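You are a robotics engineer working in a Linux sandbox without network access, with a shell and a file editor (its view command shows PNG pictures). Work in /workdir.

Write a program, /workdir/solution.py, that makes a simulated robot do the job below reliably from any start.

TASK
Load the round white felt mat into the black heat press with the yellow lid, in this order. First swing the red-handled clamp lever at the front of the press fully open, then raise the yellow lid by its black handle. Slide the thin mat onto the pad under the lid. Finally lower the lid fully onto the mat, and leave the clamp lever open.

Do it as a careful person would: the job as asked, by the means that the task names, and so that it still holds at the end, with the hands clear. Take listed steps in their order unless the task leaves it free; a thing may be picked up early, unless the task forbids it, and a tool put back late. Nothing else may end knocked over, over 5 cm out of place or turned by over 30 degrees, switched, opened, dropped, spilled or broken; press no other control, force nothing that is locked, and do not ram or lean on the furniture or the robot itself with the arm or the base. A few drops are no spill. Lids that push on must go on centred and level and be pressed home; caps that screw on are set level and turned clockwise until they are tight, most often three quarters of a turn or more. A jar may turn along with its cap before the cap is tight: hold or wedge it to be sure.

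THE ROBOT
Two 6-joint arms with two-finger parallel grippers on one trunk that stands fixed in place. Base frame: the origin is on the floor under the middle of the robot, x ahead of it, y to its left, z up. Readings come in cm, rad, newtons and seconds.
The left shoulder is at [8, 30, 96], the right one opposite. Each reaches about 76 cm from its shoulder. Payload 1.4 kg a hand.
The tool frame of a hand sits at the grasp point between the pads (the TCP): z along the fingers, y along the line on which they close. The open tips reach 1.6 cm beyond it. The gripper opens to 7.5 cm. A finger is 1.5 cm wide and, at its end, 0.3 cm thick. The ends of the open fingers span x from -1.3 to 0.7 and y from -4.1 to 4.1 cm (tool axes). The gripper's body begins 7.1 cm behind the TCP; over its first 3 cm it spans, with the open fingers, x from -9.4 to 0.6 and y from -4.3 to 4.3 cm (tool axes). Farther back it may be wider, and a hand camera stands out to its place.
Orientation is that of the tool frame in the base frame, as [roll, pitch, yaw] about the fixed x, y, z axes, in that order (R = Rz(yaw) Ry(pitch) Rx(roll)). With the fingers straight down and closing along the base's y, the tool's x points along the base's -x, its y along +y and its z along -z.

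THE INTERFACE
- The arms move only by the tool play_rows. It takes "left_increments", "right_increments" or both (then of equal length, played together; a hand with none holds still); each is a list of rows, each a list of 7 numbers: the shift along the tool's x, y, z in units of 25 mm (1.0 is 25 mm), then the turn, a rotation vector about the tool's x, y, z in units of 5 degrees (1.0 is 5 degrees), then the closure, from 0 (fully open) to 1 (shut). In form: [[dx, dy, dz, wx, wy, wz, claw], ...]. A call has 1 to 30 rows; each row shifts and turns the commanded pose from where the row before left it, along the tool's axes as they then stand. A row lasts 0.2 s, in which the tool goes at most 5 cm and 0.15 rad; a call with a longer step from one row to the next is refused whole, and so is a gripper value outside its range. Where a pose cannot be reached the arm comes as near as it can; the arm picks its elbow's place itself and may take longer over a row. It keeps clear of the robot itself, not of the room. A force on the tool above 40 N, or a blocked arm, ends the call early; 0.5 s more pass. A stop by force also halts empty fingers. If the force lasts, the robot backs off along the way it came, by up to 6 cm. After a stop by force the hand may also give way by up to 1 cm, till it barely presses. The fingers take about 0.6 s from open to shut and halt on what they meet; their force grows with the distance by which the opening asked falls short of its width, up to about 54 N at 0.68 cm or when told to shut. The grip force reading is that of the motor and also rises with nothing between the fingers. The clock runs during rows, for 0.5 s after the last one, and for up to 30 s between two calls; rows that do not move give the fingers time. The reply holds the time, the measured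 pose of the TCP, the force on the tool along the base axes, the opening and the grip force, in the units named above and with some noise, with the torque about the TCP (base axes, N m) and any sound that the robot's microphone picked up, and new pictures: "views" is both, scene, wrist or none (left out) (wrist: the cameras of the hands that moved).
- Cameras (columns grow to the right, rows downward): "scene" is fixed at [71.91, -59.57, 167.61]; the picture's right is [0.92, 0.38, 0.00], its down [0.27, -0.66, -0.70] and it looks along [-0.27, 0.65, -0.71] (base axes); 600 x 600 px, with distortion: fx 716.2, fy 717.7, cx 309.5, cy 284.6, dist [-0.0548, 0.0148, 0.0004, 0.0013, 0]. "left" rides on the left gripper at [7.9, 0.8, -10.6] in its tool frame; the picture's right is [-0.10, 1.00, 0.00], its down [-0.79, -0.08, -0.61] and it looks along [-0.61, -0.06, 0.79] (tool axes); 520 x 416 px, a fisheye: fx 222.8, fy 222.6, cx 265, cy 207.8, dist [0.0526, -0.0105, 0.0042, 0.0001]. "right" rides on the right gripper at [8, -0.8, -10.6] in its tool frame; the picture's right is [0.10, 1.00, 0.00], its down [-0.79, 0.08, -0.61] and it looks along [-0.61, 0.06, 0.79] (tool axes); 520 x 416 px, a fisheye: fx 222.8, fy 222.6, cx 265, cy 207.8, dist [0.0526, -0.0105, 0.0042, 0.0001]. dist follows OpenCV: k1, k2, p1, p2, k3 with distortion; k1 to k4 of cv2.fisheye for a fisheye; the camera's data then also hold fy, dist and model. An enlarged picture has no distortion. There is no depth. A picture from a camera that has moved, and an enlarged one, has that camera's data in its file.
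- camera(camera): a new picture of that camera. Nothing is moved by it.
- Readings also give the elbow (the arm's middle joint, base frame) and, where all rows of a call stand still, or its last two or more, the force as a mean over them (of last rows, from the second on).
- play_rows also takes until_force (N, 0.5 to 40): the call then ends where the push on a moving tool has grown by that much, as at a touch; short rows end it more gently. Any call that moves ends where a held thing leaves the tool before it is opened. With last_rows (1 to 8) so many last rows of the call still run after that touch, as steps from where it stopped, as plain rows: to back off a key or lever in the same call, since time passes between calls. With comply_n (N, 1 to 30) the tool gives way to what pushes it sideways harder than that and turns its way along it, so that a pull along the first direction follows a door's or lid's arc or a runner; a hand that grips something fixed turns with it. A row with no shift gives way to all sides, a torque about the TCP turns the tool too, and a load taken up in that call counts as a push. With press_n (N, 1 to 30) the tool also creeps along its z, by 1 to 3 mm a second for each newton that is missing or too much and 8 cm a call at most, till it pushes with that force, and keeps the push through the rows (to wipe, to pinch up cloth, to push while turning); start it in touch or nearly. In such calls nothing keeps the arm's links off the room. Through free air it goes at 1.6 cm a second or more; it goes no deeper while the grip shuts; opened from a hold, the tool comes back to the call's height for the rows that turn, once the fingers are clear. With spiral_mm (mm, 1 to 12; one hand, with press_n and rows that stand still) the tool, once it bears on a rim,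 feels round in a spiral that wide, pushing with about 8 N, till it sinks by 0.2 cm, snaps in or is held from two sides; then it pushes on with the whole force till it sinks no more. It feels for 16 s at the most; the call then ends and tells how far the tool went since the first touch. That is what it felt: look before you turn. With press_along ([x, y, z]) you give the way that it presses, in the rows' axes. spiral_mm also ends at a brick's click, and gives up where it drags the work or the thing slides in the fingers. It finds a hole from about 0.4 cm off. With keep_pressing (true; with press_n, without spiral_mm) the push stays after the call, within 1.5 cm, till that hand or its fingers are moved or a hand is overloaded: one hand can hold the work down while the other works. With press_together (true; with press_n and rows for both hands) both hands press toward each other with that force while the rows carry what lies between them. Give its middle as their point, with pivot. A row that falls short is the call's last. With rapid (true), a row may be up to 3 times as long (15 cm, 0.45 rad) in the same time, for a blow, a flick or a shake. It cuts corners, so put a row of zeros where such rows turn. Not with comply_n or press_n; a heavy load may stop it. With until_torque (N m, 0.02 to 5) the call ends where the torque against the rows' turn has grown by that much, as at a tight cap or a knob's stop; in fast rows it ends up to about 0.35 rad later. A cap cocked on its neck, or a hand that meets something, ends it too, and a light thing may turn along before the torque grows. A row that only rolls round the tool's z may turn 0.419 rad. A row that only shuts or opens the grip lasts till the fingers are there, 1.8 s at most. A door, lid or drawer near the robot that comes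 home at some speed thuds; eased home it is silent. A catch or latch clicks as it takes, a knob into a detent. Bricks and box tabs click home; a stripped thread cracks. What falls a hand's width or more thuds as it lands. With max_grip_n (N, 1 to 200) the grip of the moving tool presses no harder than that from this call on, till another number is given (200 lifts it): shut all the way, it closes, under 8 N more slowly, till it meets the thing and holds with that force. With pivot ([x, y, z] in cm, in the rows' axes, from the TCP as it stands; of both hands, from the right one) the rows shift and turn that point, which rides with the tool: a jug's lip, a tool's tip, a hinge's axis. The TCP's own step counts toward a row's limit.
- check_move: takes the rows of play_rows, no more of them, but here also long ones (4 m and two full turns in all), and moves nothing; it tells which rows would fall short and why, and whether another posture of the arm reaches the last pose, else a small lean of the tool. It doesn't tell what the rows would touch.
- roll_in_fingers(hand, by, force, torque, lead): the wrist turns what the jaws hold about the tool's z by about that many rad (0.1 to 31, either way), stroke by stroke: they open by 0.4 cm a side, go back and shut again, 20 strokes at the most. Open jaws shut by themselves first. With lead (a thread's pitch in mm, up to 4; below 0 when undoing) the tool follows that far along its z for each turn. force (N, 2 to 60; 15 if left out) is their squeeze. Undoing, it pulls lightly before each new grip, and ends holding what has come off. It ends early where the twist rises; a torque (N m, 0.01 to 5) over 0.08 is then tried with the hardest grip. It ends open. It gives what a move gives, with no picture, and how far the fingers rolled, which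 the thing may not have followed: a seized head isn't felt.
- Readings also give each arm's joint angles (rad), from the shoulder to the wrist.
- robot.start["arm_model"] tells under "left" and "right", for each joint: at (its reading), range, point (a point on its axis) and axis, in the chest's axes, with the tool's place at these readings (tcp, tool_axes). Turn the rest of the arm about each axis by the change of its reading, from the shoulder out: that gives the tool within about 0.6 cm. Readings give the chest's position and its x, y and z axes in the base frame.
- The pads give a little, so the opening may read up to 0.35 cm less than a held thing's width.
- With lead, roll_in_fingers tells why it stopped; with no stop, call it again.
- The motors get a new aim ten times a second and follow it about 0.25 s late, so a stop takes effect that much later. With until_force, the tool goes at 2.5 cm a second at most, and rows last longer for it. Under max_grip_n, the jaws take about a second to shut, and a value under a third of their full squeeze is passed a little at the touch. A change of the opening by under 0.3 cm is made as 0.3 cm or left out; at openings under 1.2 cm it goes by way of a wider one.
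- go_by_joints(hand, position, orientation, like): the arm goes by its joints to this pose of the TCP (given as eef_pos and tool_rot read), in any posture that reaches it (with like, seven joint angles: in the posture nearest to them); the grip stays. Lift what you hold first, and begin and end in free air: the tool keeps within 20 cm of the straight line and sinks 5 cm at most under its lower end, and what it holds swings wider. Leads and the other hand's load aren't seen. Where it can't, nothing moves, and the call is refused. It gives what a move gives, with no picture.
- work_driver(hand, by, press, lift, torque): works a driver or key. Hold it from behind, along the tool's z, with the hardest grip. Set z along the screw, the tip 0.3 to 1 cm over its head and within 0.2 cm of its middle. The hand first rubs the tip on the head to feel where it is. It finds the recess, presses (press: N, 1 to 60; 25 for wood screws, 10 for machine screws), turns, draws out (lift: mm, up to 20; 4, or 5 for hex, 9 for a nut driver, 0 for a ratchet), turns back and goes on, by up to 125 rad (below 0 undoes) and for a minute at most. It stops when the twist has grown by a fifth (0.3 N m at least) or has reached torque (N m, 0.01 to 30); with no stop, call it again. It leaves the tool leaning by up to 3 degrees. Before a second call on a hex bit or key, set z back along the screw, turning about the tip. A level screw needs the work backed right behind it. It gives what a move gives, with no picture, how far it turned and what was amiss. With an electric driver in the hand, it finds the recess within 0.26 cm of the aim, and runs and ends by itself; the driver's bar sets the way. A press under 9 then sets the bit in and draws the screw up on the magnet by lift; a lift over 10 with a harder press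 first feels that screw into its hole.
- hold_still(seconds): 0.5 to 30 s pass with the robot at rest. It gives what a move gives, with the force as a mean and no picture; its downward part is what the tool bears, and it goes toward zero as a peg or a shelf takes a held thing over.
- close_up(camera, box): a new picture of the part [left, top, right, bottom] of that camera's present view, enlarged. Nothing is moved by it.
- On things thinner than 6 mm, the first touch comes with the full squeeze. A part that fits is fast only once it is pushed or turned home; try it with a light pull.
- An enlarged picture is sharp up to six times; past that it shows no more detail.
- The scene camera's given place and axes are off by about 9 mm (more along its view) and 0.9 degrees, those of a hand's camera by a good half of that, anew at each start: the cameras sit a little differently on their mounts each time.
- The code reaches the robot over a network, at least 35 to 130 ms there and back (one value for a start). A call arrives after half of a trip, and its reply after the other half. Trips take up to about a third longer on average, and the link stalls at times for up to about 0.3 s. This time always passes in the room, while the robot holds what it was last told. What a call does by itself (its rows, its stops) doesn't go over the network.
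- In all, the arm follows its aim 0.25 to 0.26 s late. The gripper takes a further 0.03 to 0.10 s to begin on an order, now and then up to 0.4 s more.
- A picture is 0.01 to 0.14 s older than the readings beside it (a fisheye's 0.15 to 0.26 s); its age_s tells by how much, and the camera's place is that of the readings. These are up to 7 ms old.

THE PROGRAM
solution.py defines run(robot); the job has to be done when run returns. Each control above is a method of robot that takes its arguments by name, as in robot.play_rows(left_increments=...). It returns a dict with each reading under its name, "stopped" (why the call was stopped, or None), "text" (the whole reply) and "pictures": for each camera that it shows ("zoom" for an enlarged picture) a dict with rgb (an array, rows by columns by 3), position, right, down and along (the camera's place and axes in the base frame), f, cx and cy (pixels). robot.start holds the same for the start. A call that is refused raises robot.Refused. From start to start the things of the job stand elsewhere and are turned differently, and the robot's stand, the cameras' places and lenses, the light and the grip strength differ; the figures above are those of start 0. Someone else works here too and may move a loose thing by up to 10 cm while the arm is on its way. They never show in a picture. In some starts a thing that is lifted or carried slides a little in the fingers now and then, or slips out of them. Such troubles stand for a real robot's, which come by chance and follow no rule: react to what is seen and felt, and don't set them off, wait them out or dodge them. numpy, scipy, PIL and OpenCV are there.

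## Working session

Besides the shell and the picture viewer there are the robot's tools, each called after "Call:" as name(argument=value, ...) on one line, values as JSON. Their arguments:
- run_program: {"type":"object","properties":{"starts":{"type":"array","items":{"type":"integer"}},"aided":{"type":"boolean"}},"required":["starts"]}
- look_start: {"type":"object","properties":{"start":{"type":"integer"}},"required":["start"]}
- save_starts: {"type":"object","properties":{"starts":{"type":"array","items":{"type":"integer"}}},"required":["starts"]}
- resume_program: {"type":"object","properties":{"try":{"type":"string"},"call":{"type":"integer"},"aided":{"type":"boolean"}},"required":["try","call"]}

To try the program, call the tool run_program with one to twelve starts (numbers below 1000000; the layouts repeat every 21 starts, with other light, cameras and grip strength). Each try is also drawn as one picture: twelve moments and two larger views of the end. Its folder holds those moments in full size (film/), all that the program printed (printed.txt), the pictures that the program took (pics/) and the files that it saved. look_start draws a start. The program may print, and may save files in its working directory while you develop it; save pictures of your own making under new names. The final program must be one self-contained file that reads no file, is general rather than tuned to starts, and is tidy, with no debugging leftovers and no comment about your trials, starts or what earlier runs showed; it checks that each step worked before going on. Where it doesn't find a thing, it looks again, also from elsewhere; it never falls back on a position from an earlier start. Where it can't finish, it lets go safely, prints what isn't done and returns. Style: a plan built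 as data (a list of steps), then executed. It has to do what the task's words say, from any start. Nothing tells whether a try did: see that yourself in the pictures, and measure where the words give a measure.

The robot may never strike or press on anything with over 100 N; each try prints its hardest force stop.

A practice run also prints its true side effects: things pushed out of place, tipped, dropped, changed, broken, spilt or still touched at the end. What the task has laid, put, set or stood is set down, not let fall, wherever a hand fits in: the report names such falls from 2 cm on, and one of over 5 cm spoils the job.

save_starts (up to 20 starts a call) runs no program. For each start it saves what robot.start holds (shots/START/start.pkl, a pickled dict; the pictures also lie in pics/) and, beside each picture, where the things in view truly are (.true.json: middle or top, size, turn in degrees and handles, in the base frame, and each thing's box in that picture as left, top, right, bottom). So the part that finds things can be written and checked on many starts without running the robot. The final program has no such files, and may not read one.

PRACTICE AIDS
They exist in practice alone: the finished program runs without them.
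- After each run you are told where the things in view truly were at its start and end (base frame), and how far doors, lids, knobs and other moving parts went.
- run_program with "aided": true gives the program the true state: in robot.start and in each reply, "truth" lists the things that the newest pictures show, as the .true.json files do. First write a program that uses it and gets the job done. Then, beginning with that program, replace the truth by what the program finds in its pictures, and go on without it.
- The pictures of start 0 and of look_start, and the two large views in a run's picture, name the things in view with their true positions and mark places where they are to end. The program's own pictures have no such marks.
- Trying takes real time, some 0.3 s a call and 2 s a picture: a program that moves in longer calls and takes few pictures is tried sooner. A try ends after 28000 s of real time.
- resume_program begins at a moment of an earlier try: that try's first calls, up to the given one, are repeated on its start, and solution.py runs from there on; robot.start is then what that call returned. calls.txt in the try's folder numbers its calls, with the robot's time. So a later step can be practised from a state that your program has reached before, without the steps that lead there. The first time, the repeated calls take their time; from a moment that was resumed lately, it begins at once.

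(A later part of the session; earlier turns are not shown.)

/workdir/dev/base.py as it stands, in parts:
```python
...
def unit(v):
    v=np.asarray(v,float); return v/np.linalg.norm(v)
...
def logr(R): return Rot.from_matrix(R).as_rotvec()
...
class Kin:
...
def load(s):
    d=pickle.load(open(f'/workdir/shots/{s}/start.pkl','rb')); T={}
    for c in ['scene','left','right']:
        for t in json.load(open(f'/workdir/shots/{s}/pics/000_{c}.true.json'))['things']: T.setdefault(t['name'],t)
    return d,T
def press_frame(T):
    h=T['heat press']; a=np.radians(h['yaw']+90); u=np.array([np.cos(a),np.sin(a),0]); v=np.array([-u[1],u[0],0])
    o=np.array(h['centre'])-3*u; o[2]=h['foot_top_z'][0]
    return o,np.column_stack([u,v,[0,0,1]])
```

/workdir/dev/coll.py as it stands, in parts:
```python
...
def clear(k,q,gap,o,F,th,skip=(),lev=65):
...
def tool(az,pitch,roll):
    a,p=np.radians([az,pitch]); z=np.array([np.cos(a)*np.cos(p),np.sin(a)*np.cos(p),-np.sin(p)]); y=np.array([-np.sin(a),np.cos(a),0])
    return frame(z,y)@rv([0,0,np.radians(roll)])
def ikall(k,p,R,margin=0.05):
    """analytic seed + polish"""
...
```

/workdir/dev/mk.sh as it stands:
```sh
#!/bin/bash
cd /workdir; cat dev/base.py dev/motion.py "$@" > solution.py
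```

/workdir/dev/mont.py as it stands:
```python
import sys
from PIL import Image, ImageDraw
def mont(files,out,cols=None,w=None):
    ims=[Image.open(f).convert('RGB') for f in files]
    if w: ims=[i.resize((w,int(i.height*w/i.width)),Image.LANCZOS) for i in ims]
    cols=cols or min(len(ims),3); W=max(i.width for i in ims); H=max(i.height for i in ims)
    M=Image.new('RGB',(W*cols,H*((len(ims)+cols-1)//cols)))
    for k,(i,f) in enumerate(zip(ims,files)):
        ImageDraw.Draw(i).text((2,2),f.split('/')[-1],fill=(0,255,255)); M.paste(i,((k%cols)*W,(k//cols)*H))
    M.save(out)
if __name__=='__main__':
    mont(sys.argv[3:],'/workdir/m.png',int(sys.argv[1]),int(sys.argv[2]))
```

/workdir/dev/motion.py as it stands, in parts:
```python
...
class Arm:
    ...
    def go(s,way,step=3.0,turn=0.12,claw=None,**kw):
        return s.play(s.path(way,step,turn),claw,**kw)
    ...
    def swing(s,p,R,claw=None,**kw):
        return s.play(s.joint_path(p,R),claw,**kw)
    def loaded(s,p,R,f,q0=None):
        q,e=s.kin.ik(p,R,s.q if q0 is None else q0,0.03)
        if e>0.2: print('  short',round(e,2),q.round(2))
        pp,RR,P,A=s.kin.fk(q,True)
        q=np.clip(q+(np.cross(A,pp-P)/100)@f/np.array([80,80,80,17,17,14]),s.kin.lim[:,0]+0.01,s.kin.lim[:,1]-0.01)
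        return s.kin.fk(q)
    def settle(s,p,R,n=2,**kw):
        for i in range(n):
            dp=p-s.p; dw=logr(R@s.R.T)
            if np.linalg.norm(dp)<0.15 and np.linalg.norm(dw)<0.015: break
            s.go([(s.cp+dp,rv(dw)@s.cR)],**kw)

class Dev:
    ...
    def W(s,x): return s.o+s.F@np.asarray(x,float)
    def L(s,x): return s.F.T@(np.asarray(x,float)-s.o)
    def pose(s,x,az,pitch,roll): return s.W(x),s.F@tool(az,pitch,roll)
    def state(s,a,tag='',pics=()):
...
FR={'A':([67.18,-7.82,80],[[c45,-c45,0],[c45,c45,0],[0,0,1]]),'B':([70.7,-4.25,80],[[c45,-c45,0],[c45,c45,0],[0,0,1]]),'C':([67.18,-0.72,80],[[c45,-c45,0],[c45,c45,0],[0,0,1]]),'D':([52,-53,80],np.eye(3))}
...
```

```bash
cd /workdir; cat > dev/e5.py <<'E'
def chk(robot,a,poses):
    rows=[]; p,R=a.cp,a.cR
    for pn,Rn in poses:
        rows.append([float(x) for x in np.r_[R.T@(pn-p)/2.5,np.degrees(logr(R.T@Rn))/5,0.6]]); p,R=pn,Rn
    try: return robot.check_move(right_increments=rows)
    except robot.Refused as e: return {'text':'REFUSED '+str(e)}
def run(robot):
    D=Dev(robot,*FR['D']); a=Arm(robot,'right'); st=lambda t,p=():D.state(a,t,p)
    a.go([(a.cp+[0,0,8],a.cR)])
    a.swing(*D.pose([-27,2,30],-15,45,0)); st('look')
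    a.swing(*D.pose([-18,22,18],-50,30,90),claw=0.6); st('above',['scene','right'])
    robot.close_up(camera='scene',box=[150,150,450,450])
    a.swing(*D.pose([-19,24,6],-80,25,90),claw=0.6); st('above',['scene','right'])
    for u in (-23,-24,-25,-26,-27,-28,-29):
        r=chk(robot,a,[D.pose([-22,24,4],-90,25,90),D.pose([u,24,0],-90,25,90)])
        print(u,r['text'][:500])
    print(r.keys())
    a.swing(*D.pose([-18,22,18],-50,30,90),claw=0.6)
    a.swing(*D.pose([-28,2,16],0,70,0),claw=0.6); st('down',['right'])
    a.swing(*D.pose([-28,8,14],20,80,0),claw=0.6); st('down',['right'])
E
dev/mk.sh dev/e5.py; cd dev; python3 -c "
from coll import *
d,T=load(9); o,F=press_frame(T); k=Kin(d,'right')
for x,a in (([-18,22,18],(-50,30,90)),([-19,24,6],(-80,25,90)),([-22,24,4],(-90,25,90)),([-25,24,0],(-90,25,90)),([-28,2,16],(0,70,0)),([-28,8,14],(20,80,0))):
  q=ikall(k,o+F@x,F@tool(*a)); print(q, q is not None and clear(k,q,3,o,F,0,lev=0)[:2])
"
```

```text
None False
None False
None False
[ 0.76902685  0.77809707  2.2499272   1.09401645  2.28030097 -1.98209018] (np.float64(0.09781349676851292), 'beam')
[-0.90584128 -0.07911181  1.96793282  1.03178986  1.29828515 -0.87549427] (np.float64(6.739250689962791), 'lever')
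[-0.64277116 -0.13199258  2.08875716  1.08859746  1.4249787  -0.98486464] (np.float64(6.897302271023895), 'lever')
```

```bash
cd /workdir/dev; cat > reach2.py <<'E'
from coll import *
np.set_printoptions(precision=2,suppress=True,linewidth=160)
d,T=load(9); o,F=press_frame(T); k=Kin(d,'right'); k.lim=np.array([[-9,9]]*6,float)
for x,a in (([-18,22,18],(-50,30,90)),([-19,24,6],(-80,25,90)),([-22,24,4],(-90,25,90)),([-25,24,0],(-90,25,90)),([-25,24,0],(-90,10,90)),([-25,20,10],(-80,10,90)),([-15,15,10],(-60,10,90)),([-8,10,8],(-60,0,90)),([-8,10,8],(-45,10,90)),([-25,29,0],(90,15,-90)),([-22,29,5],(80,15,-90)),([-20,25,10],(60,10,-90)),([-12,20,10],(0,0,-90)),([-8,10,8],(-45,10,-90))):
  q=ikall(k,o+F@x,F@tool(*a)); print(x,a,q, q is not None and clear(k,q,3,o,F,50)[:2])
E
python3 reach2.py
```

```text
[-18, 22, 18] (-50, 30, 90) [ 0.44 -0.49  2.55  0.66  2.56  2.65] (np.float64(9.818143158214813), 'sh')
[-19, 24, 6] (-80, 25, 90) [ 0.64  0.53  2.22  1.16  2.51 -2.26] (np.float64(3.6926086634804562), 'table')
[-22, 24, 4] (-90, 25, 90) [ 0.69  0.66  2.17  1.25  2.35 -2.05] (np.float64(1.6925408306908878), 'table')
[-25, 24, 0] (-90, 25, 90) [ 0.77  0.78  2.25  1.09  2.28 -1.98] (np.float64(0.09805634837536559), 'beam')
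[-25, 24, 0] (-90, 10, 90) [ 0.81  1.05  2.08  1.34  2.32 -1.73] (np.float64(0.018903723693247887), 'table')
[-25, 20, 10] (-80, 10, 90) [ 0.73  0.55  2.43  1.4   2.56 -1.84] (np.float64(-0.11990214522759857), 'beam')
[-15, 15, 10] (-60, 10, 90) None False
[-8, 10, 8] (-60, 0, 90) [-0.03  0.87  2.66 -1.96  2.59  1.57] (np.float64(-1.000011030334858), 'pad')
[-8, 10, 8] (-45, 10, 90) [-0.19  0.61  2.8  -1.63  2.15  1.69] (np.float64(-1.2504710733645625), 'pad')
[-25, 29, 0] (90, 15, -90) [-0.54  0.89  2.35  0.99  0.6   1.97] (np.float64(0.10023184441401156), 'beam')
[-22, 29, 5] (80, 15, -90) [-0.49  0.59  2.46  0.95  0.41  2.24] (np.float64(1.445368578757698), 'beam')
[-20, 25, 10] (60, 10, -90) None False
[-12, 20, 10] (0, 0, -90) [ 0.08  0.95  2.99 -2.37  1.65 -1.57] (np.float64(-0.7850099400084387), 'beam')
[-8, 10, 8] (-45, 10, -90) [ 0.06  0.62  2.56 -1.35  2.4  -1.38] (np.float64(-1.2497939911945766), 'pad')
```

```bash
cd /workdir/dev; cat > s_pick3.py <<'E'
from coll import *
import itertools,sys
np.set_printoptions(precision=2,suppress=True,linewidth=160)
d,T=load(int(sys.argv[1])); o,F=press_frame(T); k=Kin(d,'right')
res=[]
for v,az,roll,dr,pitch in itertools.product((21,26,31,36),range(-90,91,10),(90,-90),(-40,-30,-20,-10,0,10,20,30,40),(20,30,35,40,45,50,55,60)):
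    Rl=tool(az,pitch,roll+dr); R=F@Rl
    n_=Rl[:,1]*np.sign(Rl[2,1]); tilt=np.degrees(np.arccos(n_[2]))
    if tilt>62 or n_[0]<0: continue
    c=np.array([-18.3,v,0.15]); b=np.radians(np.clip(az,-20,20))
    p=c-7.3*np.array([np.cos(b),np.sin(b),0])+[0,0,0.4]
    q=ikall(k,o+F@p,R,0.1)
    if q is None: continue
    cl,n,al=clear(k,q,3.5,o,F,55,skip=('table',))
    res.append((round(cl,1),n,v,az,roll+dr,pitch,round(tilt),n_[:2],q))
res.sort(key=lambda r:-r[0])
for lo in range(20,62,5):
    print('tilt',lo)
    for r in [r for r in res if lo<=r[6]<lo+5][:6]: print('   ',*r)
E
time python3 s_pick3.py 2
```

```text
tilt 20
    -0.1 beam 21 -90 90 20 20 [ 0.   -0.34] [ 0.78  0.84  2.22  1.17  2.31 -1.91]
    -0.1 beam 26 -90 90 20 20 [ 0.   -0.34] [ 0.91  0.91  2.04  1.33  2.19 -1.83]
    -1.4 lever 26 90 -90 20 20 [0.   0.34] [-0.74  0.83  2.26  1.14  0.81  1.93]
    -1.5 beam 26 -80 90 20 20 [ 0.06 -0.34] [ 0.97  0.86  2.16  1.22  2.29 -1.89]
    -1.5 beam 31 -80 90 20 20 [ 0.06 -0.34] [ 1.07  0.94  1.94  1.39  2.2  -1.84]
    -1.9 lever 21 80 -90 20 20 [0.06 0.34] [-0.95  0.85  2.2   1.19  0.83  1.91]
tilt 25
    -1.9 beam 21 -70 -110 20 28 [ 0.43 -0.19] [0.73 0.85 2.16 0.93 2.63 0.51]
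    -1.9 beam 21 -60 -110 20 28 [ 0.46 -0.11] [0.79 0.77 2.32 0.68 2.71 0.33]
    -1.9 beam 21 -50 -110 20 28 [ 0.47 -0.03] [0.85 0.69 2.5  0.34 2.76 0.07]
    -1.9 beam 21 40 110 20 28 [ 0.47 -0.06] [-1.02  0.69  2.49  0.34  0.38 -0.05]
    -1.9 beam 21 50 110 20 28 [0.47 0.03] [-0.96  0.77  2.3   0.69  0.43 -0.32]
    -1.9 beam 26 -70 -110 20 28 [ 0.43 -0.19] [0.85 0.94 1.95 1.18 2.54 0.67]
tilt 30
    -0.1 beam 26 -90 90 30 30 [ 0.  -0.5] [ 0.88  0.74  2.15  1.18  2.16 -1.96]
    -0.1 beam 31 -90 90 30 30 [ 0.  -0.5] [ 0.99  0.83  1.94  1.33  2.07 -1.89]
    -0.9 table 21 -90 -100 30 31 [ 0.17 -0.49] [0.55 0.78 2.02 1.07 2.4  0.71]
    -0.9 table 26 -90 -100 30 31 [ 0.17 -0.49] [0.68 0.87 1.85 1.25 2.31 0.84]
    -0.9 table 26 90 100 30 31 [0.17 0.49] [-0.52  0.76  2.05  1.03  0.72 -0.67]
    -0.9 table 31 90 100 30 31 [0.17 0.49] [-0.35  0.67  2.2   0.8   0.62 -0.46]
tilt 35
    -0.1 beam 31 -90 90 35 35 [ 0.   -0.57] [ 0.97  0.75  2.    1.26  2.05 -1.94]
    -0.4 beam 21 -90 -100 35 36 [ 0.17 -0.56] [0.52 0.7  2.07 0.99 2.36 0.61]
    -0.4 beam 21 -60 -110 30 36 [ 0.53 -0.24] [0.75 0.59 2.43 0.5  2.58 0.08]
    -0.4 beam 21 -50 -110 30 36 [ 0.56 -0.14] [ 0.8   0.51  2.59  0.22  2.61 -0.14]
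    -0.4 beam 21 40 110 30 36 [0.58 0.04] [-0.97  0.51  2.57  0.22  0.53  0.15]
    -0.4 beam 26 -90 -100 35 36 [ 0.17 -0.56] [0.66 0.79 1.9  1.17 2.27 0.76]
tilt 40
    0.9 beam 21 -60 -110 40 44 [ 0.6  -0.35] [ 0.69  0.43  2.49  0.41  2.43 -0.1 ]
    0.9 beam 21 -50 -110 40 44 [ 0.65 -0.24] [ 0.73  0.35  2.64  0.19  2.44 -0.3 ]
    0.9 beam 26 -60 -110 40 44 [ 0.6  -0.35] [0.84 0.54 2.29 0.66 2.39 0.12]
    0.9 beam 26 -50 -110 40 44 [ 0.65 -0.24] [ 0.89  0.47  2.43  0.47  2.42 -0.06]
    0.9 beam 26 50 110 40 44 [0.65 0.24] [-0.69  0.33  2.68  0.13  0.7   0.35]
    0.9 beam 26 60 110 40 44 [0.6  0.35] [-0.65  0.41  2.53  0.35  0.71  0.15]
tilt 45
    1.9 beam 36 -60 -120 40 48 [ 0.71 -0.23] [1.05 0.8  1.84 1.04 2.3  0.21]
    1.7 table 21 -60 -120 40 48 [ 0.71 -0.23] [ 0.71  0.45  2.5   0.41  2.42 -0.24]
    1.7 table 26 -60 -120 40 48 [ 0.71 -0.23] [ 0.86  0.56  2.29  0.65  2.38 -0.03]
    1.7 table 26 60 120 40 48 [0.71 0.23] [-0.68  0.43  2.54  0.35  0.71  0.29]
    1.7 table 31 -60 -120 40 48 [ 0.71 -0.23] [0.97 0.68 2.08 0.86 2.34 0.11]
    1.7 table 31 60 120 40 48 [0.71 0.23] [-0.47  0.34  2.72  0.01  0.7   0.61]
tilt 50
    2.4 beam 36 -60 -120 45 52 [ 0.74 -0.28] [1.03 0.73 1.89 0.97 2.24 0.14]
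    2.1 table 21 -60 -120 45 52 [ 0.74 -0.28] [ 0.67  0.38  2.52  0.38  2.35 -0.31]
    2.1 table 26 -60 -120 45 52 [ 0.74 -0.28] [ 0.82  0.49  2.33  0.61  2.31 -0.11]
    2.1 table 26 60 120 45 52 [0.74 0.28] [-0.64  0.36  2.56  0.33  0.79  0.36]
    2.1 table 31 -60 -120 45 52 [ 0.74 -0.28] [0.94 0.61 2.12 0.8  2.27 0.03]
    2.1 table 31 60 120 45 52 [0.74 0.28] [-0.43  0.27  2.73  0.05  0.79  0.66]
tilt 55
    2.6 beam 21 -60 -120 50 56 [ 0.76 -0.32] [ 0.63  0.32  2.54  0.37  2.26 -0.38]
    2.6 beam 26 -60 -120 50 56 [ 0.76 -0.32] [ 0.79  0.43  2.36  0.57  2.24 -0.18]
    2.6 beam 26 60 120 50 56 [0.76 0.32] [-0.59  0.3   2.57  0.33  0.87  0.43]
    2.6 beam 31 -60 -120 50 56 [ 0.76 -0.32] [ 0.91  0.54  2.16  0.74  2.21 -0.04]
    2.6 beam 31 60 120 50 56 [0.76 0.32] [-0.38  0.2   2.72  0.09  0.88  0.71]
    2.6 beam 36 -60 -120 50 56 [ 0.76 -0.32] [1.   0.67 1.94 0.91 2.18 0.07]
tilt 60
    3.1 table 36 -70 -120 55 60 [ 0.71 -0.5 ] [0.93 0.66 1.88 0.96 2.07 0.15]
    2.9 beam 21 -60 -120 55 60 [ 0.79 -0.36] [ 0.58  0.26  2.55  0.38  2.18 -0.45]
    2.9 beam 26 -60 -120 55 60 [ 0.79 -0.36] [ 0.75  0.37  2.38  0.55  2.16 -0.25]
    2.9 beam 26 60 120 55 60 [0.79 0.36] [-0.55  0.24  2.58  0.34  0.96  0.5 ]
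    2.9 beam 31 -60 -120 55 60 [ 0.79 -0.36] [ 0.88  0.49  2.19  0.7   2.14 -0.1 ]
    2.9 beam 31 60 120 55 60 [0.79 0.36] [-0.33  0.15  2.71  0.14  0.97  0.76]
real	0m12.918s
user	0m13.069s
sys	0m0.044s
```

```bash
cd /workdir; cat > dev/e5.py <<'E'
def chk(robot,a,poses):
    rows=[]; p,R=a.cp,a.cR
    for pn,Rn in poses:
        rows.append([float(x) for x in np.r_[R.T@(pn-p)/2.5,np.degrees(logr(R.T@Rn))/5,0.55]]); p,R=pn,Rn
    try: return robot.check_move(right_increments=rows)
    except robot.Refused as e: return {'text':'REFUSED '+str(e)}
def drag(D,a,goal,az,pitch):
    st=lambda t,p=():D.state(a,t,p)
    m=D.L(D.T['felt slipmat']['centre'])
    P=D.pose([m[0],m[1],7],az,pitch,0); a.swing(*P,claw=0.6); st('over',['right','scene'])
    m=D.L(D.T['felt slipmat']['centre'])
    P=D.pose([m[0],m[1],3.5],az,pitch,0); a.go([P]); a.settle(*P); st('near',['right','scene'])
    m=D.L(D.T['felt slipmat']['centre'])
    p0=D.W([m[0],m[1],1.8]); a.go([a.loaded(p0,P[1],D.F@[0,0,-6])],step=0.7); st('down')
    p0=a.p.copy(); d=D.F@[goal[0]-m[0],goal[1]-m[1],0]
    a.go([a.loaded(p0+d*t,P[1],unit(d)*3+[0,0,-6]) for t in np.linspace(0,1,7)[1:]],step=0.8); st('drag',['scene'])
    a.go([(a.p+[0,0,8],P[1])],step=1); st('lift',['right','scene'])
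def run(robot):
    D=Dev(robot,*FR['D']); D.showmat=True; a=Arm(robot,'right'); st=lambda t,p=():D.state(a,t,p)
    a.go([(a.cp+[0,0,8],a.cR)])
    a.swing(*D.pose([-27,2,30],-15,45,0)); st('look',['scene'])
    a.swing(*D.pose([-15,24,20],0,60,0))
    drag(D,a,[-18.3,27],0,75)
    a.swing(*D.pose([-22,28,12],-60,45,-115),claw=0.55); st('above',['scene','right'])
    for pitch in (45,40,35,30,25,20):
      for u in (-25.2,-26.5,-28):
        r=chk(robot,a,[D.pose([u,28,8],-60,pitch,-115),D.pose([u,28,0.5],-60,pitch,-115)])
        print(pitch,u,r['text'][:300])
    print(r.keys())
E
dev/mk.sh dev/e5.py; cd dev; python3 -c "
from coll import *
d,T=load(9); o,F=press_frame(T); k=Kin(d,'right')
for x,a in (([-15,24,20],(0,60,0)),([-3,26,7],(0,75,0)),([-18,27,2],(0,75,0)),([-18,27,10],(0,75,0)),([-22,28,12],(-60,45,-115)),([-25,28,8],(-60,25,-115)),([-25,28,0.5],(-60,25,-115)),([-25,28,0.5],(-60,35,-115))):
  q=ikall(k,o+F@x,F@tool(*a)); print(q, q is not None and clear(k,q,3,o,F,0,lev=0,skip=('table',))[:2])
"
```

```text
[ 0.03774312 -0.16665727  1.93923669  0.84553947  1.58963282  0.03263145] (np.float64(13.712430817950166), 'sh')
[0.0697614  0.59381701 1.47930635 0.80695689 1.58881935 0.0673271 ] (np.float64(3.8118739686776806), 'cage')
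[0.14213347 0.17376511 2.30682026 0.40161111 1.607448   0.13728921] (np.float64(4.61728502984324), 'beam')
[0.14213405 0.01655091 2.11921417 0.74639665 1.6074476  0.137289  ] (np.float64(10.810029331065373), 'beam')
[ 0.71883534  0.19579973  2.11933611  1.01795865  2.33738212 -0.16371988] (np.float64(10.013065037754789), 'beam')
[0.89727964 0.5263965  2.17795147 1.10127326 2.57508118 0.31150802] (np.float64(2.876148313422232), 'beam')
[0.89728082 0.78612785 2.1709891  0.84851059 2.57508061 0.31151566] (np.float64(-0.5337500367727812), 'beam')
[0.85557384 0.62069968 2.27083282 0.68566799 2.45665817 0.10486565] (np.float64(0.8170743031534102), 'beam')
```

```bash
cd /workdir; sed -i 's/drag(D,a,\[-18.3,27\],0,75)/drag(D,a,[-18.3,27],0,70)/' dev/e5.py; dev/mk.sh dev/e5.py
```

```text
(no output)
```

Call:
run_program(starts=[9], aided=true)

```text
start 9: the program ran to its end; ended at 25 s after 39 calls; force stops 0; side effects: none; picture: runs/016_start9/film.png
truly, at the start (base frame, cm): heat press clamp lever middle [37.6, -53.0, 95.8], turned to -0.0 degrees (shut 0.0, open 65.0); heat press lid middle [51.9, -53.0, 89.9], turned to -0.0 degrees (shut 0.0, open 65.0); felt slipmat middle [49.1, -27.2, 80.1], turned 89.0 degrees; heat press pad top [52.0, -53.0, 87.2], turned -90.0 degrees; heat press switch middle [36.8, -62.5, 83.1], turned to -18.0 degrees (shut -18.0, open 18.0); heat press temperature knob middle [37.0, -57.5, 83.7], turned to -0.0 degrees (shut -135.0, open 135.0); sprung clamp tongue middle [39.5, -53.0, 90.0], slid to 0.22 (shut 0.0, open 0.5); sponge middle [32.0, 54.8, 92.6]; side plate middle [54.0, 57.8, 92.0], turned 90.0 degrees; heat press middle [55.0, -53.0, 88.0], turned -90.0 degrees; board wiper middle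 [48.0, -10.0, 81.5], turned 90.0 degrees; top tea unit drawer middle [54.9, 67.5, 78.7], slid to 0.0 (shut 0.0, open 47.5); side plate middle [75.0, 57.8, 92.0], turned 90.0 degrees; slice of bread middle [75.1, 57.8, 92.3]
truly, at the end (base frame, cm): heat press clamp lever middle [37.6, -53.0, 95.8], turned to -0.0 degrees (shut 0.0, open 65.0); heat press lid middle [51.9, -53.0, 89.9], turned to -0.0 degrees (shut 0.0, open 65.0); felt slipmat middle [34.2, -26.4, 80.1], turned 88.0 degrees; heat press pad top [52.0, -53.0, 87.2], turned -90.0 degrees; board wiper middle [48.0, -10.0, 81.5], turned 90.0 degrees; sponge middle [32.0, 54.8, 92.6]; sprung clamp tongue middle [39.5, -53.0, 90.0], slid to 0.22 (shut 0.0, open 0.5); side plate middle [54.0, 57.8, 92.0], turned 90.0 degrees; heat press temperature knob middle [37.0, -57.5, 83.7], turned to -0.0 degrees (shut -135.0, open 135.0); desk fan speed dial middle [63.5, -23.0, 84.7], turned to 0.0 degrees (shut 0.0, open 120.0); heat press switch middle [36.8, -62.5, 83.1], turned to -18.0 degrees (shut -18.0, open 18.0); heat press middle [55.0, -53.0, 88.0], turned -90.0 degrees; desk fan vanes middle [66.3, -23.0, 106.5], turned to 0.0 degrees (shut 0.0, open 180.0); desk fan middle [70.5, -23.0, 99.9], turned -90.0 degrees; top tea unit drawer middle [54.9, 67.5, 78.7], slid to 0.0 (shut 0.0, open 47.5); side plate middle [75.0, 57.8, 92.0], turned 90.0 degrees
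truly, parts that move: heat press clamp lever turns from 0 (shut) to 65 (open) degrees: -0 at the start, -0 to -0 on the way, -0 at the end; heat press lid turns from 0 (shut) to 65 (open) degrees: -0 at the start, -0 to -0 on the way, -0 at the end; heat press switch turns from -18 (shut) to 18 (open) degrees: -18 at the start, -18 to -18 on the way, -18 at the end; heat press temperature knob turns from -135 (shut) to 135 (open) degrees: -0 at the start, -0 to -0 on the way, -0 at the end; sprung clamp tongue slides from 0 (shut) to 5 (open) mm: 2.2 at the start, 2.2 to 2.2 on the way, 2.2 at the end; top tea unit drawer slides from 0 (shut) to 475 (open) mm: 0 at the start, 0 to 0 on the way, 0 at the end; desk fan vanes turns from 0 (shut) to 180 (open) degrees: 0 at the start, 0 to 0 on the way, 0 at the end; desk fan speed dial turns from 0 (shut) to 120 (open) degrees: 0 at the start, 0 to 0 on the way, 0 at the end
2 -3.5  5.2] q=[-1.06 -0.3   1.71  1.13  1.05 -0.63] | lever=-0.0 lid=-0.0 mat=[-2.9 25.8  0.1] tilt=0 size=[17.4, 17.4, 0.3] 
over: t=7.3 p=[-3.26 25.49  7.26] cmd=[-2.9 25.8  7. ] dR=[ 0.  0. -0.] gap=3.05 f=[-9.3 -1.5 -1. ] q=[0.06 0.5  1.62 0.67 1.59 0.06] | lever=-0.0 lid=-0.0 mat=[-2.9 25.8  0.1] tilt=0 size=[17.4, 17.4, 0.3] 
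near: t=9.9 p=[-2.81 25.94  3.41] cmd=[-2.41 25.97  3.33] dR=[0.2 0.2 0.3] gap=3.05 f=[-4.4 -0.3  0.1] q=[0.07 0.57 1.67 0.55 1.59 0.07] | lever=-0.0 lid=-0.0 mat=[-2.9 25.8  0.1] tilt=0 size=[17.4, 17.4, 0.3] 
down: t=11.8 p=[-3.53 25.73  1.83] cmd=[-4.44 25.7   0.  ] dR=[ 0.2 -2.3 -0.2] gap=3.02 f=[2.3 1.2 7. ] q=[0.07 0.59 1.71 0.52 1.59 0.07] | lever=-0.0 lid=-0.0 mat=[-2.9 25.8  0.1] tilt=0 size=[17.4, 17.4, 0.3] 
drag: t=17.9 p=[-18.05  26.74   1.87] cmd=[-21.96  26.65   0.41] dR=[ 0.6 -8.2  0.2] gap=3.05 f=[ 7.2 -1.1  4. ] q=[0.14 0.09 2.44 0.24 1.62 0.13] | lever=-0.0 lid=-0.0 mat=[-16.6  26.7   0.1] tilt=0 size=[17.4, 17.4, 0.3] 
lift: t=20.8 p=[-18.25  26.69   9.4 ] cmd=[-18.05  26.74   9.87] dR=[-0.2  0.8 -0. ] gap=3.05 f=[ 0.2  1.  -2.8] q=[ 0.14 -0.05  2.22  0.64  1.62  0.13] | lever=-0.0 lid=-0.0 mat=[-17.8  26.6   0.1] tilt=0 size=[17.4, 17.4, 0.3] 
above: t=23.6 p=[-22.25  27.9   11.87] cmd=[-22.  28.  12.] dR=[ 0.8 -0.2 -0.7] gap=3.36 f=[-1.  -2.3 -0.2] q=[ 0.72  0.18  2.13  1.01  2.33 -0.15] | lever=-0.0 lid=-0.0 mat=[-17.8  26.6   0.1] tilt=0 size=[17.4, 17.4, 0.3] 
45 -25.2 every row is in reach
45 -26.5 every row is in reach
45 -28 every row is in reach
40 -25.2 every row is in reach
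40 -26.5 every row is in reach
40 -28 every row is in reach
35 -25.2 every row is in reach
35 -26.5 every row is in reach
35 -28 every row is in reach
30 -25.2 every row is in reach
30 -26.5 every row is in reach
30 -28 every row is in reach
25 -25.2 every row is in reach
25 -26.5 every row is in reach
25 -28 right hand would fall short: row 2 (row 2: the arm would meet the robot's body; short by 0.8 cm and 0.0 rad; no clear posture reaches the last pose from here; it does with the tool turned by [-0.14, 0.035, -0.209] rad about the base axes)
20 -25.2 every row is in reach
20 -26.5 every row is in reach
20 -28 right hand would fall short: row 2 (row 2: the arm would meet the robot's body; short by 2.8 cm and 0.0 rad; no clear posture reaches the last pose from here; it does with the tool turned by [-0.14, 0.017, -0.227] rad about the base axes)
dict_keys(['stopped', 'text', 'right hand would fall short', 'truth', 'pictures'])
```

```bash
cd /workdir; ls runs/016_start9/pics; cat runs/016_start9/calls.txt | head -40 | tr '\n' ';'; python3 dev/mont.py 2 800 $(ls runs/016_start9/pics/*.png | tail -4)
```

```text
000_left.json
000_left.png
000_right.json
000_right.png
000_scene.json
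000_scene.png
003_scene.json
003_scene.png
006_right.json
006_right.png
007_scene.json
007_scene.png
011_right.json
011_right.png
012_scene.json
012_scene.png
016_scene.json
016_scene.png
018_right.json
018_right.png
019_scene.json
019_scene.png
021_scene.json
021_scene.png
022_right.json
022_right.png
1 1.2 s play_rows;2 3.1 s play_rows;3 3.2 s camera;4 5.6 s play_rows;5 7.3 s play_rows;6 7.4 s camera;7 7.4 s camera;8 8.4 s play_rows;9 9.1 s play_rows;10 9.9 s play_rows;11 9.9 s camera;12 10.0 s camera;13 11.8 s play_rows;14 17.9 s play_rows;15 18.0 s camera;16 20.8 s play_rows;17 20.8 s camera;18 20.9 s camera;19 23.6 s play_rows;20 23.7 s camera;21 23.8 s camera;22 23.8 s check_move;23 23.9 s check_move;24 23.9 s check_move;25 23.9 s check_move;26 24.0 s check_move;27 24.1 s check_move;28 24.1 s check_move;29 24.1 s check_move;30 24.2 s check_move;31 24.2 s check_move;32 24.3 s check_move;33 24.3 s check_move;34 24.4 s check_move;35 24.4 s check_move;36 24.5 s check_move;37 24.5 s check_move;38 24.6 s check_move;39 24.6 s check_move;
```

View /workdir/m.png

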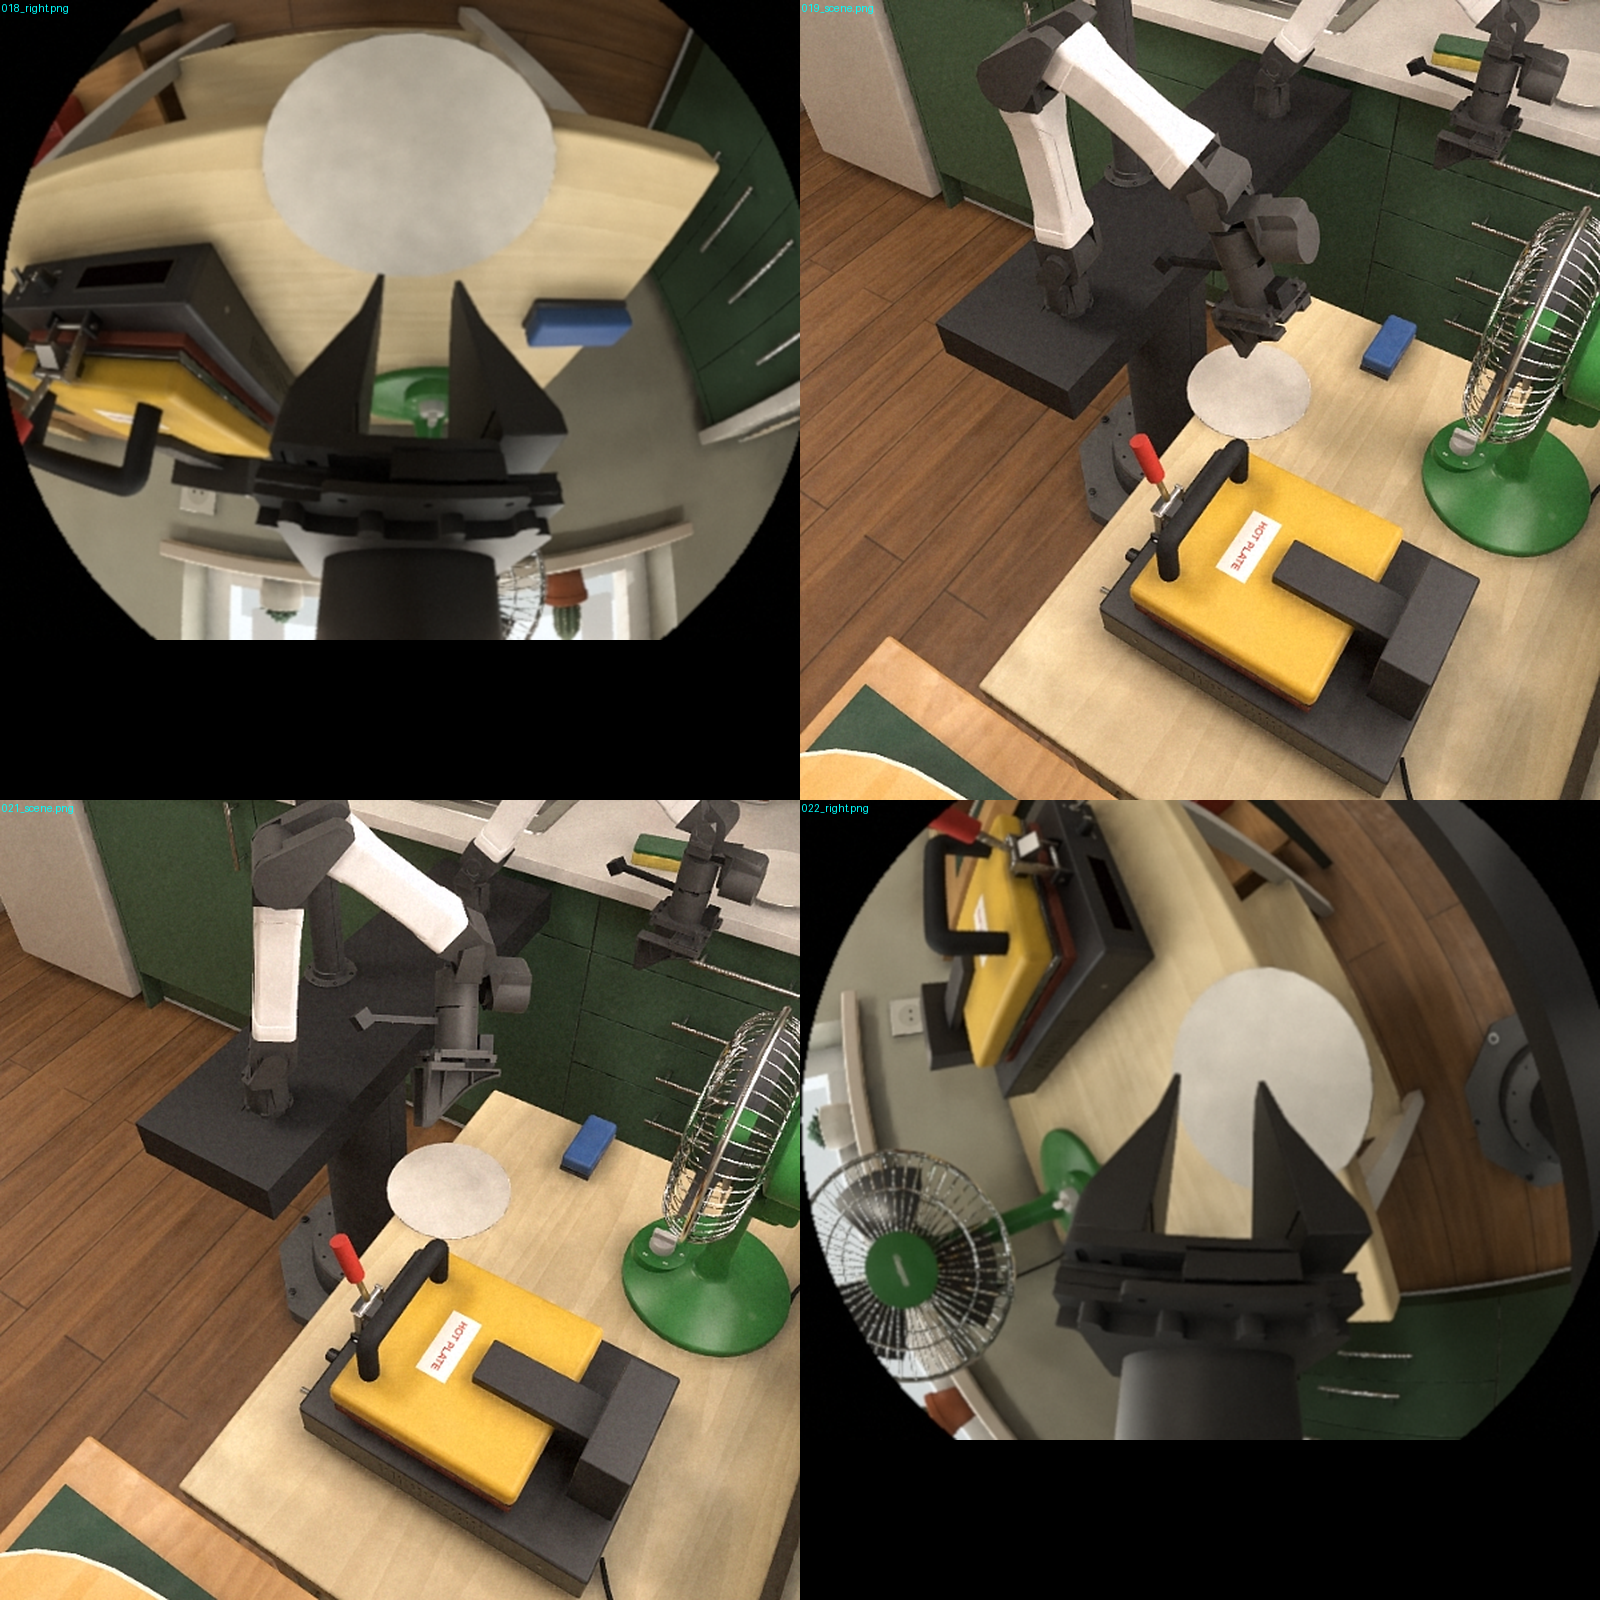

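```bash
cd /workdir; cat > dev/e6.py <<'E'
def chk(robot,a,poses,claw=0.55):
    rows=[]; p,R=a.cp,a.cR
    for pn,Rn in poses:
        rows.append([float(x) for x in np.r_[R.T@(pn-p)/2.5,np.degrees(logr(R.T@Rn))/5,claw]]); p,R=pn,Rn
    try: return robot.check_move(right_increments=rows)
    except robot.Refused as e: return {'text':'REFUSED '+str(e)}
def run(robot):
    D=Dev(robot,*FR['D']); D.showmat=True; a=Arm(robot,'right'); st=lambda t,p=():D.state(a,t,p)
    def probe(name,pre,fn,xs,claw=0.55):
        for x in xs:
            r=chk(robot,a,pre+[fn(x)],claw)
            if 'every' not in r['text']: print(name,x,r['text'][28:130]); return
        print(name,'free to',x)
    us=np.arange(-24,-36,-0.5)
    probe('side',[D.pose([-24,40,10],0,90,-90),D.pose([-24,40,-4],0,90,-90)],lambda u:D.pose([u,40,-4],0,90,-90),us[8:])
    probe('cam',[D.pose([-22,40,10],0,90,0),D.pose([-22,40,-7],0,90,0)],lambda u:D.pose([u,40,-7],0,90,0),us)
    probe('tipdown',[D.pose([-24,50,14],0,90,-90),D.pose([-42,55,13],0,90,-90)],lambda z:D.pose([-42,55,z],0,90,-90),np.arange(12,4,-0.5),1)
    probe('end',[D.pose([-24,10,14],0,90,-90),D.pose([-42,-5,13],0,90,0),D.pose([-42,-5,-4],0,90,0)],lambda v:D.pose([-42,v,-4],0,90,0),np.arange(3,12,0.5))
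    probe('corner',[D.pose([-24,30,5],0,90,0),D.pose([-24,26,0],-90,50,90),D.pose([-24,24,0],-90,20,90)],lambda u:D.pose([u,24,0],-90,20,90),us)
E
dev/mk.sh dev/e6.py
```

```text
(no output)
```

Call:
resume_program(try="016_start9", call=19, aided=true)

```text
start 9: the program ran to its end; ended at 25 s after 33 calls; force stops 0; side effects: none; picture: runs/017_start9/film.png
truly, at the start (base frame, cm): heat press clamp lever middle [37.6, -53.0, 95.8], turned to -0.0 degrees (shut 0.0, open 65.0); heat press lid middle [51.9, -53.0, 89.9], turned to -0.0 degrees (shut 0.0, open 65.0); felt slipmat middle [49.1, -27.2, 80.1], turned 89.0 degrees; heat press pad top [52.0, -53.0, 87.2], turned -90.0 degrees; heat press switch middle [36.8, -62.5, 83.1], turned to -18.0 degrees (shut -18.0, open 18.0); heat press temperature knob middle [37.0, -57.5, 83.7], turned to -0.0 degrees (shut -135.0, open 135.0); sprung clamp tongue middle [39.5, -53.0, 90.0], slid to 0.22 (shut 0.0, open 0.5); sponge middle [32.0, 54.8, 92.6]; side plate middle [54.0, 57.8, 92.0], turned 90.0 degrees; heat press middle [55.0, -53.0, 88.0], turned -90.0 degrees; board wiper middle [48.0, -10.0, 81.5], turned 90.0 degrees; top tea unit drawer middle [54.9, 67.5, 78.7], slid to 0.0 (shut 0.0, open 47.5); side plate middle [75.0, 57.8, 92.0], turned 90.0 degrees; slice of bread middle [75.1, 57.8, 92.3]
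truly, at the end (base frame, cm): heat press clamp lever middle [37.6, -53.0, 95.8], turned to -0.0 degrees (shut 0.0, open 65.0); heat press lid middle [51.9, -53.0, 89.9], turned to -0.0 degrees (shut 0.0, open 65.0); felt slipmat middle [34.2, -26.4, 80.1], turned 88.0 degrees; heat press pad top [52.0, -53.0, 87.2], turned -90.0 degrees; board wiper middle [48.0, -10.0, 81.5], turned 90.0 degrees; sponge middle [32.0, 54.8, 92.6]; sprung clamp tongue middle [39.5, -53.0, 90.0], slid to 0.22 (shut 0.0, open 0.5); side plate middle [54.0, 57.8, 92.0], turned 90.0 degrees; heat press temperature knob middle [37.0, -57.5, 83.7], turned to -0.0 degrees (shut -135.0, open 135.0); desk fan speed dial middle [63.5, -23.0, 84.7], turned to 0.0 degrees (shut 0.0, open 120.0); heat press switch middle [36.8, -62.5, 83.1], turned to -18.0 degrees (shut -18.0, open 18.0); heat press middle [55.0, -53.0, 88.0], turned -90.0 degrees; desk fan vanes middle [66.3, -23.0, 106.5], turned to 0.0 degrees (shut 0.0, open 180.0); desk fan middle [70.5, -23.0, 99.9], turned -90.0 degrees; top tea unit drawer middle [54.9, 67.5, 78.7], slid to 0.0 (shut 0.0, open 47.5); side plate middle [75.0, 57.8, 92.0], turned 90.0 degrees
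truly, parts that move: heat press clamp lever turns from 0 (shut) to 65 (open) degrees: -0 at the start, -0 to -0 on the way, -0 at the end; heat press lid turns from 0 (shut) to 65 (open) degrees: -0 at the start, -0 to -0 on the way, -0 at the end; heat press switch turns from -18 (shut) to 18 (open) degrees: -18 at the start, -18 to -18 on the way, -18 at the end; heat press temperature knob turns from -135 (shut) to 135 (open) degrees: -0 at the start, -0 to -0 on the way, -0 at the end; sprung clamp tongue slides from 0 (shut) to 5 (open) mm: 2.2 at the start, 2.2 to 2.2 on the way, 2.2 at the end; top tea unit drawer slides from 0 (shut) to 475 (open) mm: 0 at the start, 0 to 0 on the way, 0 at the end; desk fan vanes turns from 0 (shut) to 180 (open) degrees: 0 at the start, 0 to 0 on the way, 0 at the end; desk fan speed dial turns from 0 (shut) to 120 (open) degrees: 0 at the start, 0 to 0 on the way, 0 at the end
side -32.0  row 3 (row 3: the arm would meet the robot's body; short by 0.8 cm and 0.0 rad; no clear posture reac
cam -26.0  row 3 (row 3: the arm would meet the robot's body; short by 0.5 cm and 0.0 rad; no clear posture reac
tipdown 7.0  row 3 (row 3: the arm would meet the robot's body; short by 0.7 cm and 0.0 rad; no clear posture reac
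end 6.0  row 4 (row 4: the arm would meet the robot's body; short by 0.5 cm and 0.0 rad; no clear posture reac
corner -24.0  row 2, 3, 4 (row 2: joint 6 at its end (1 is at the shoulder); short by 2.7 cm and 1.379 rad; another
```

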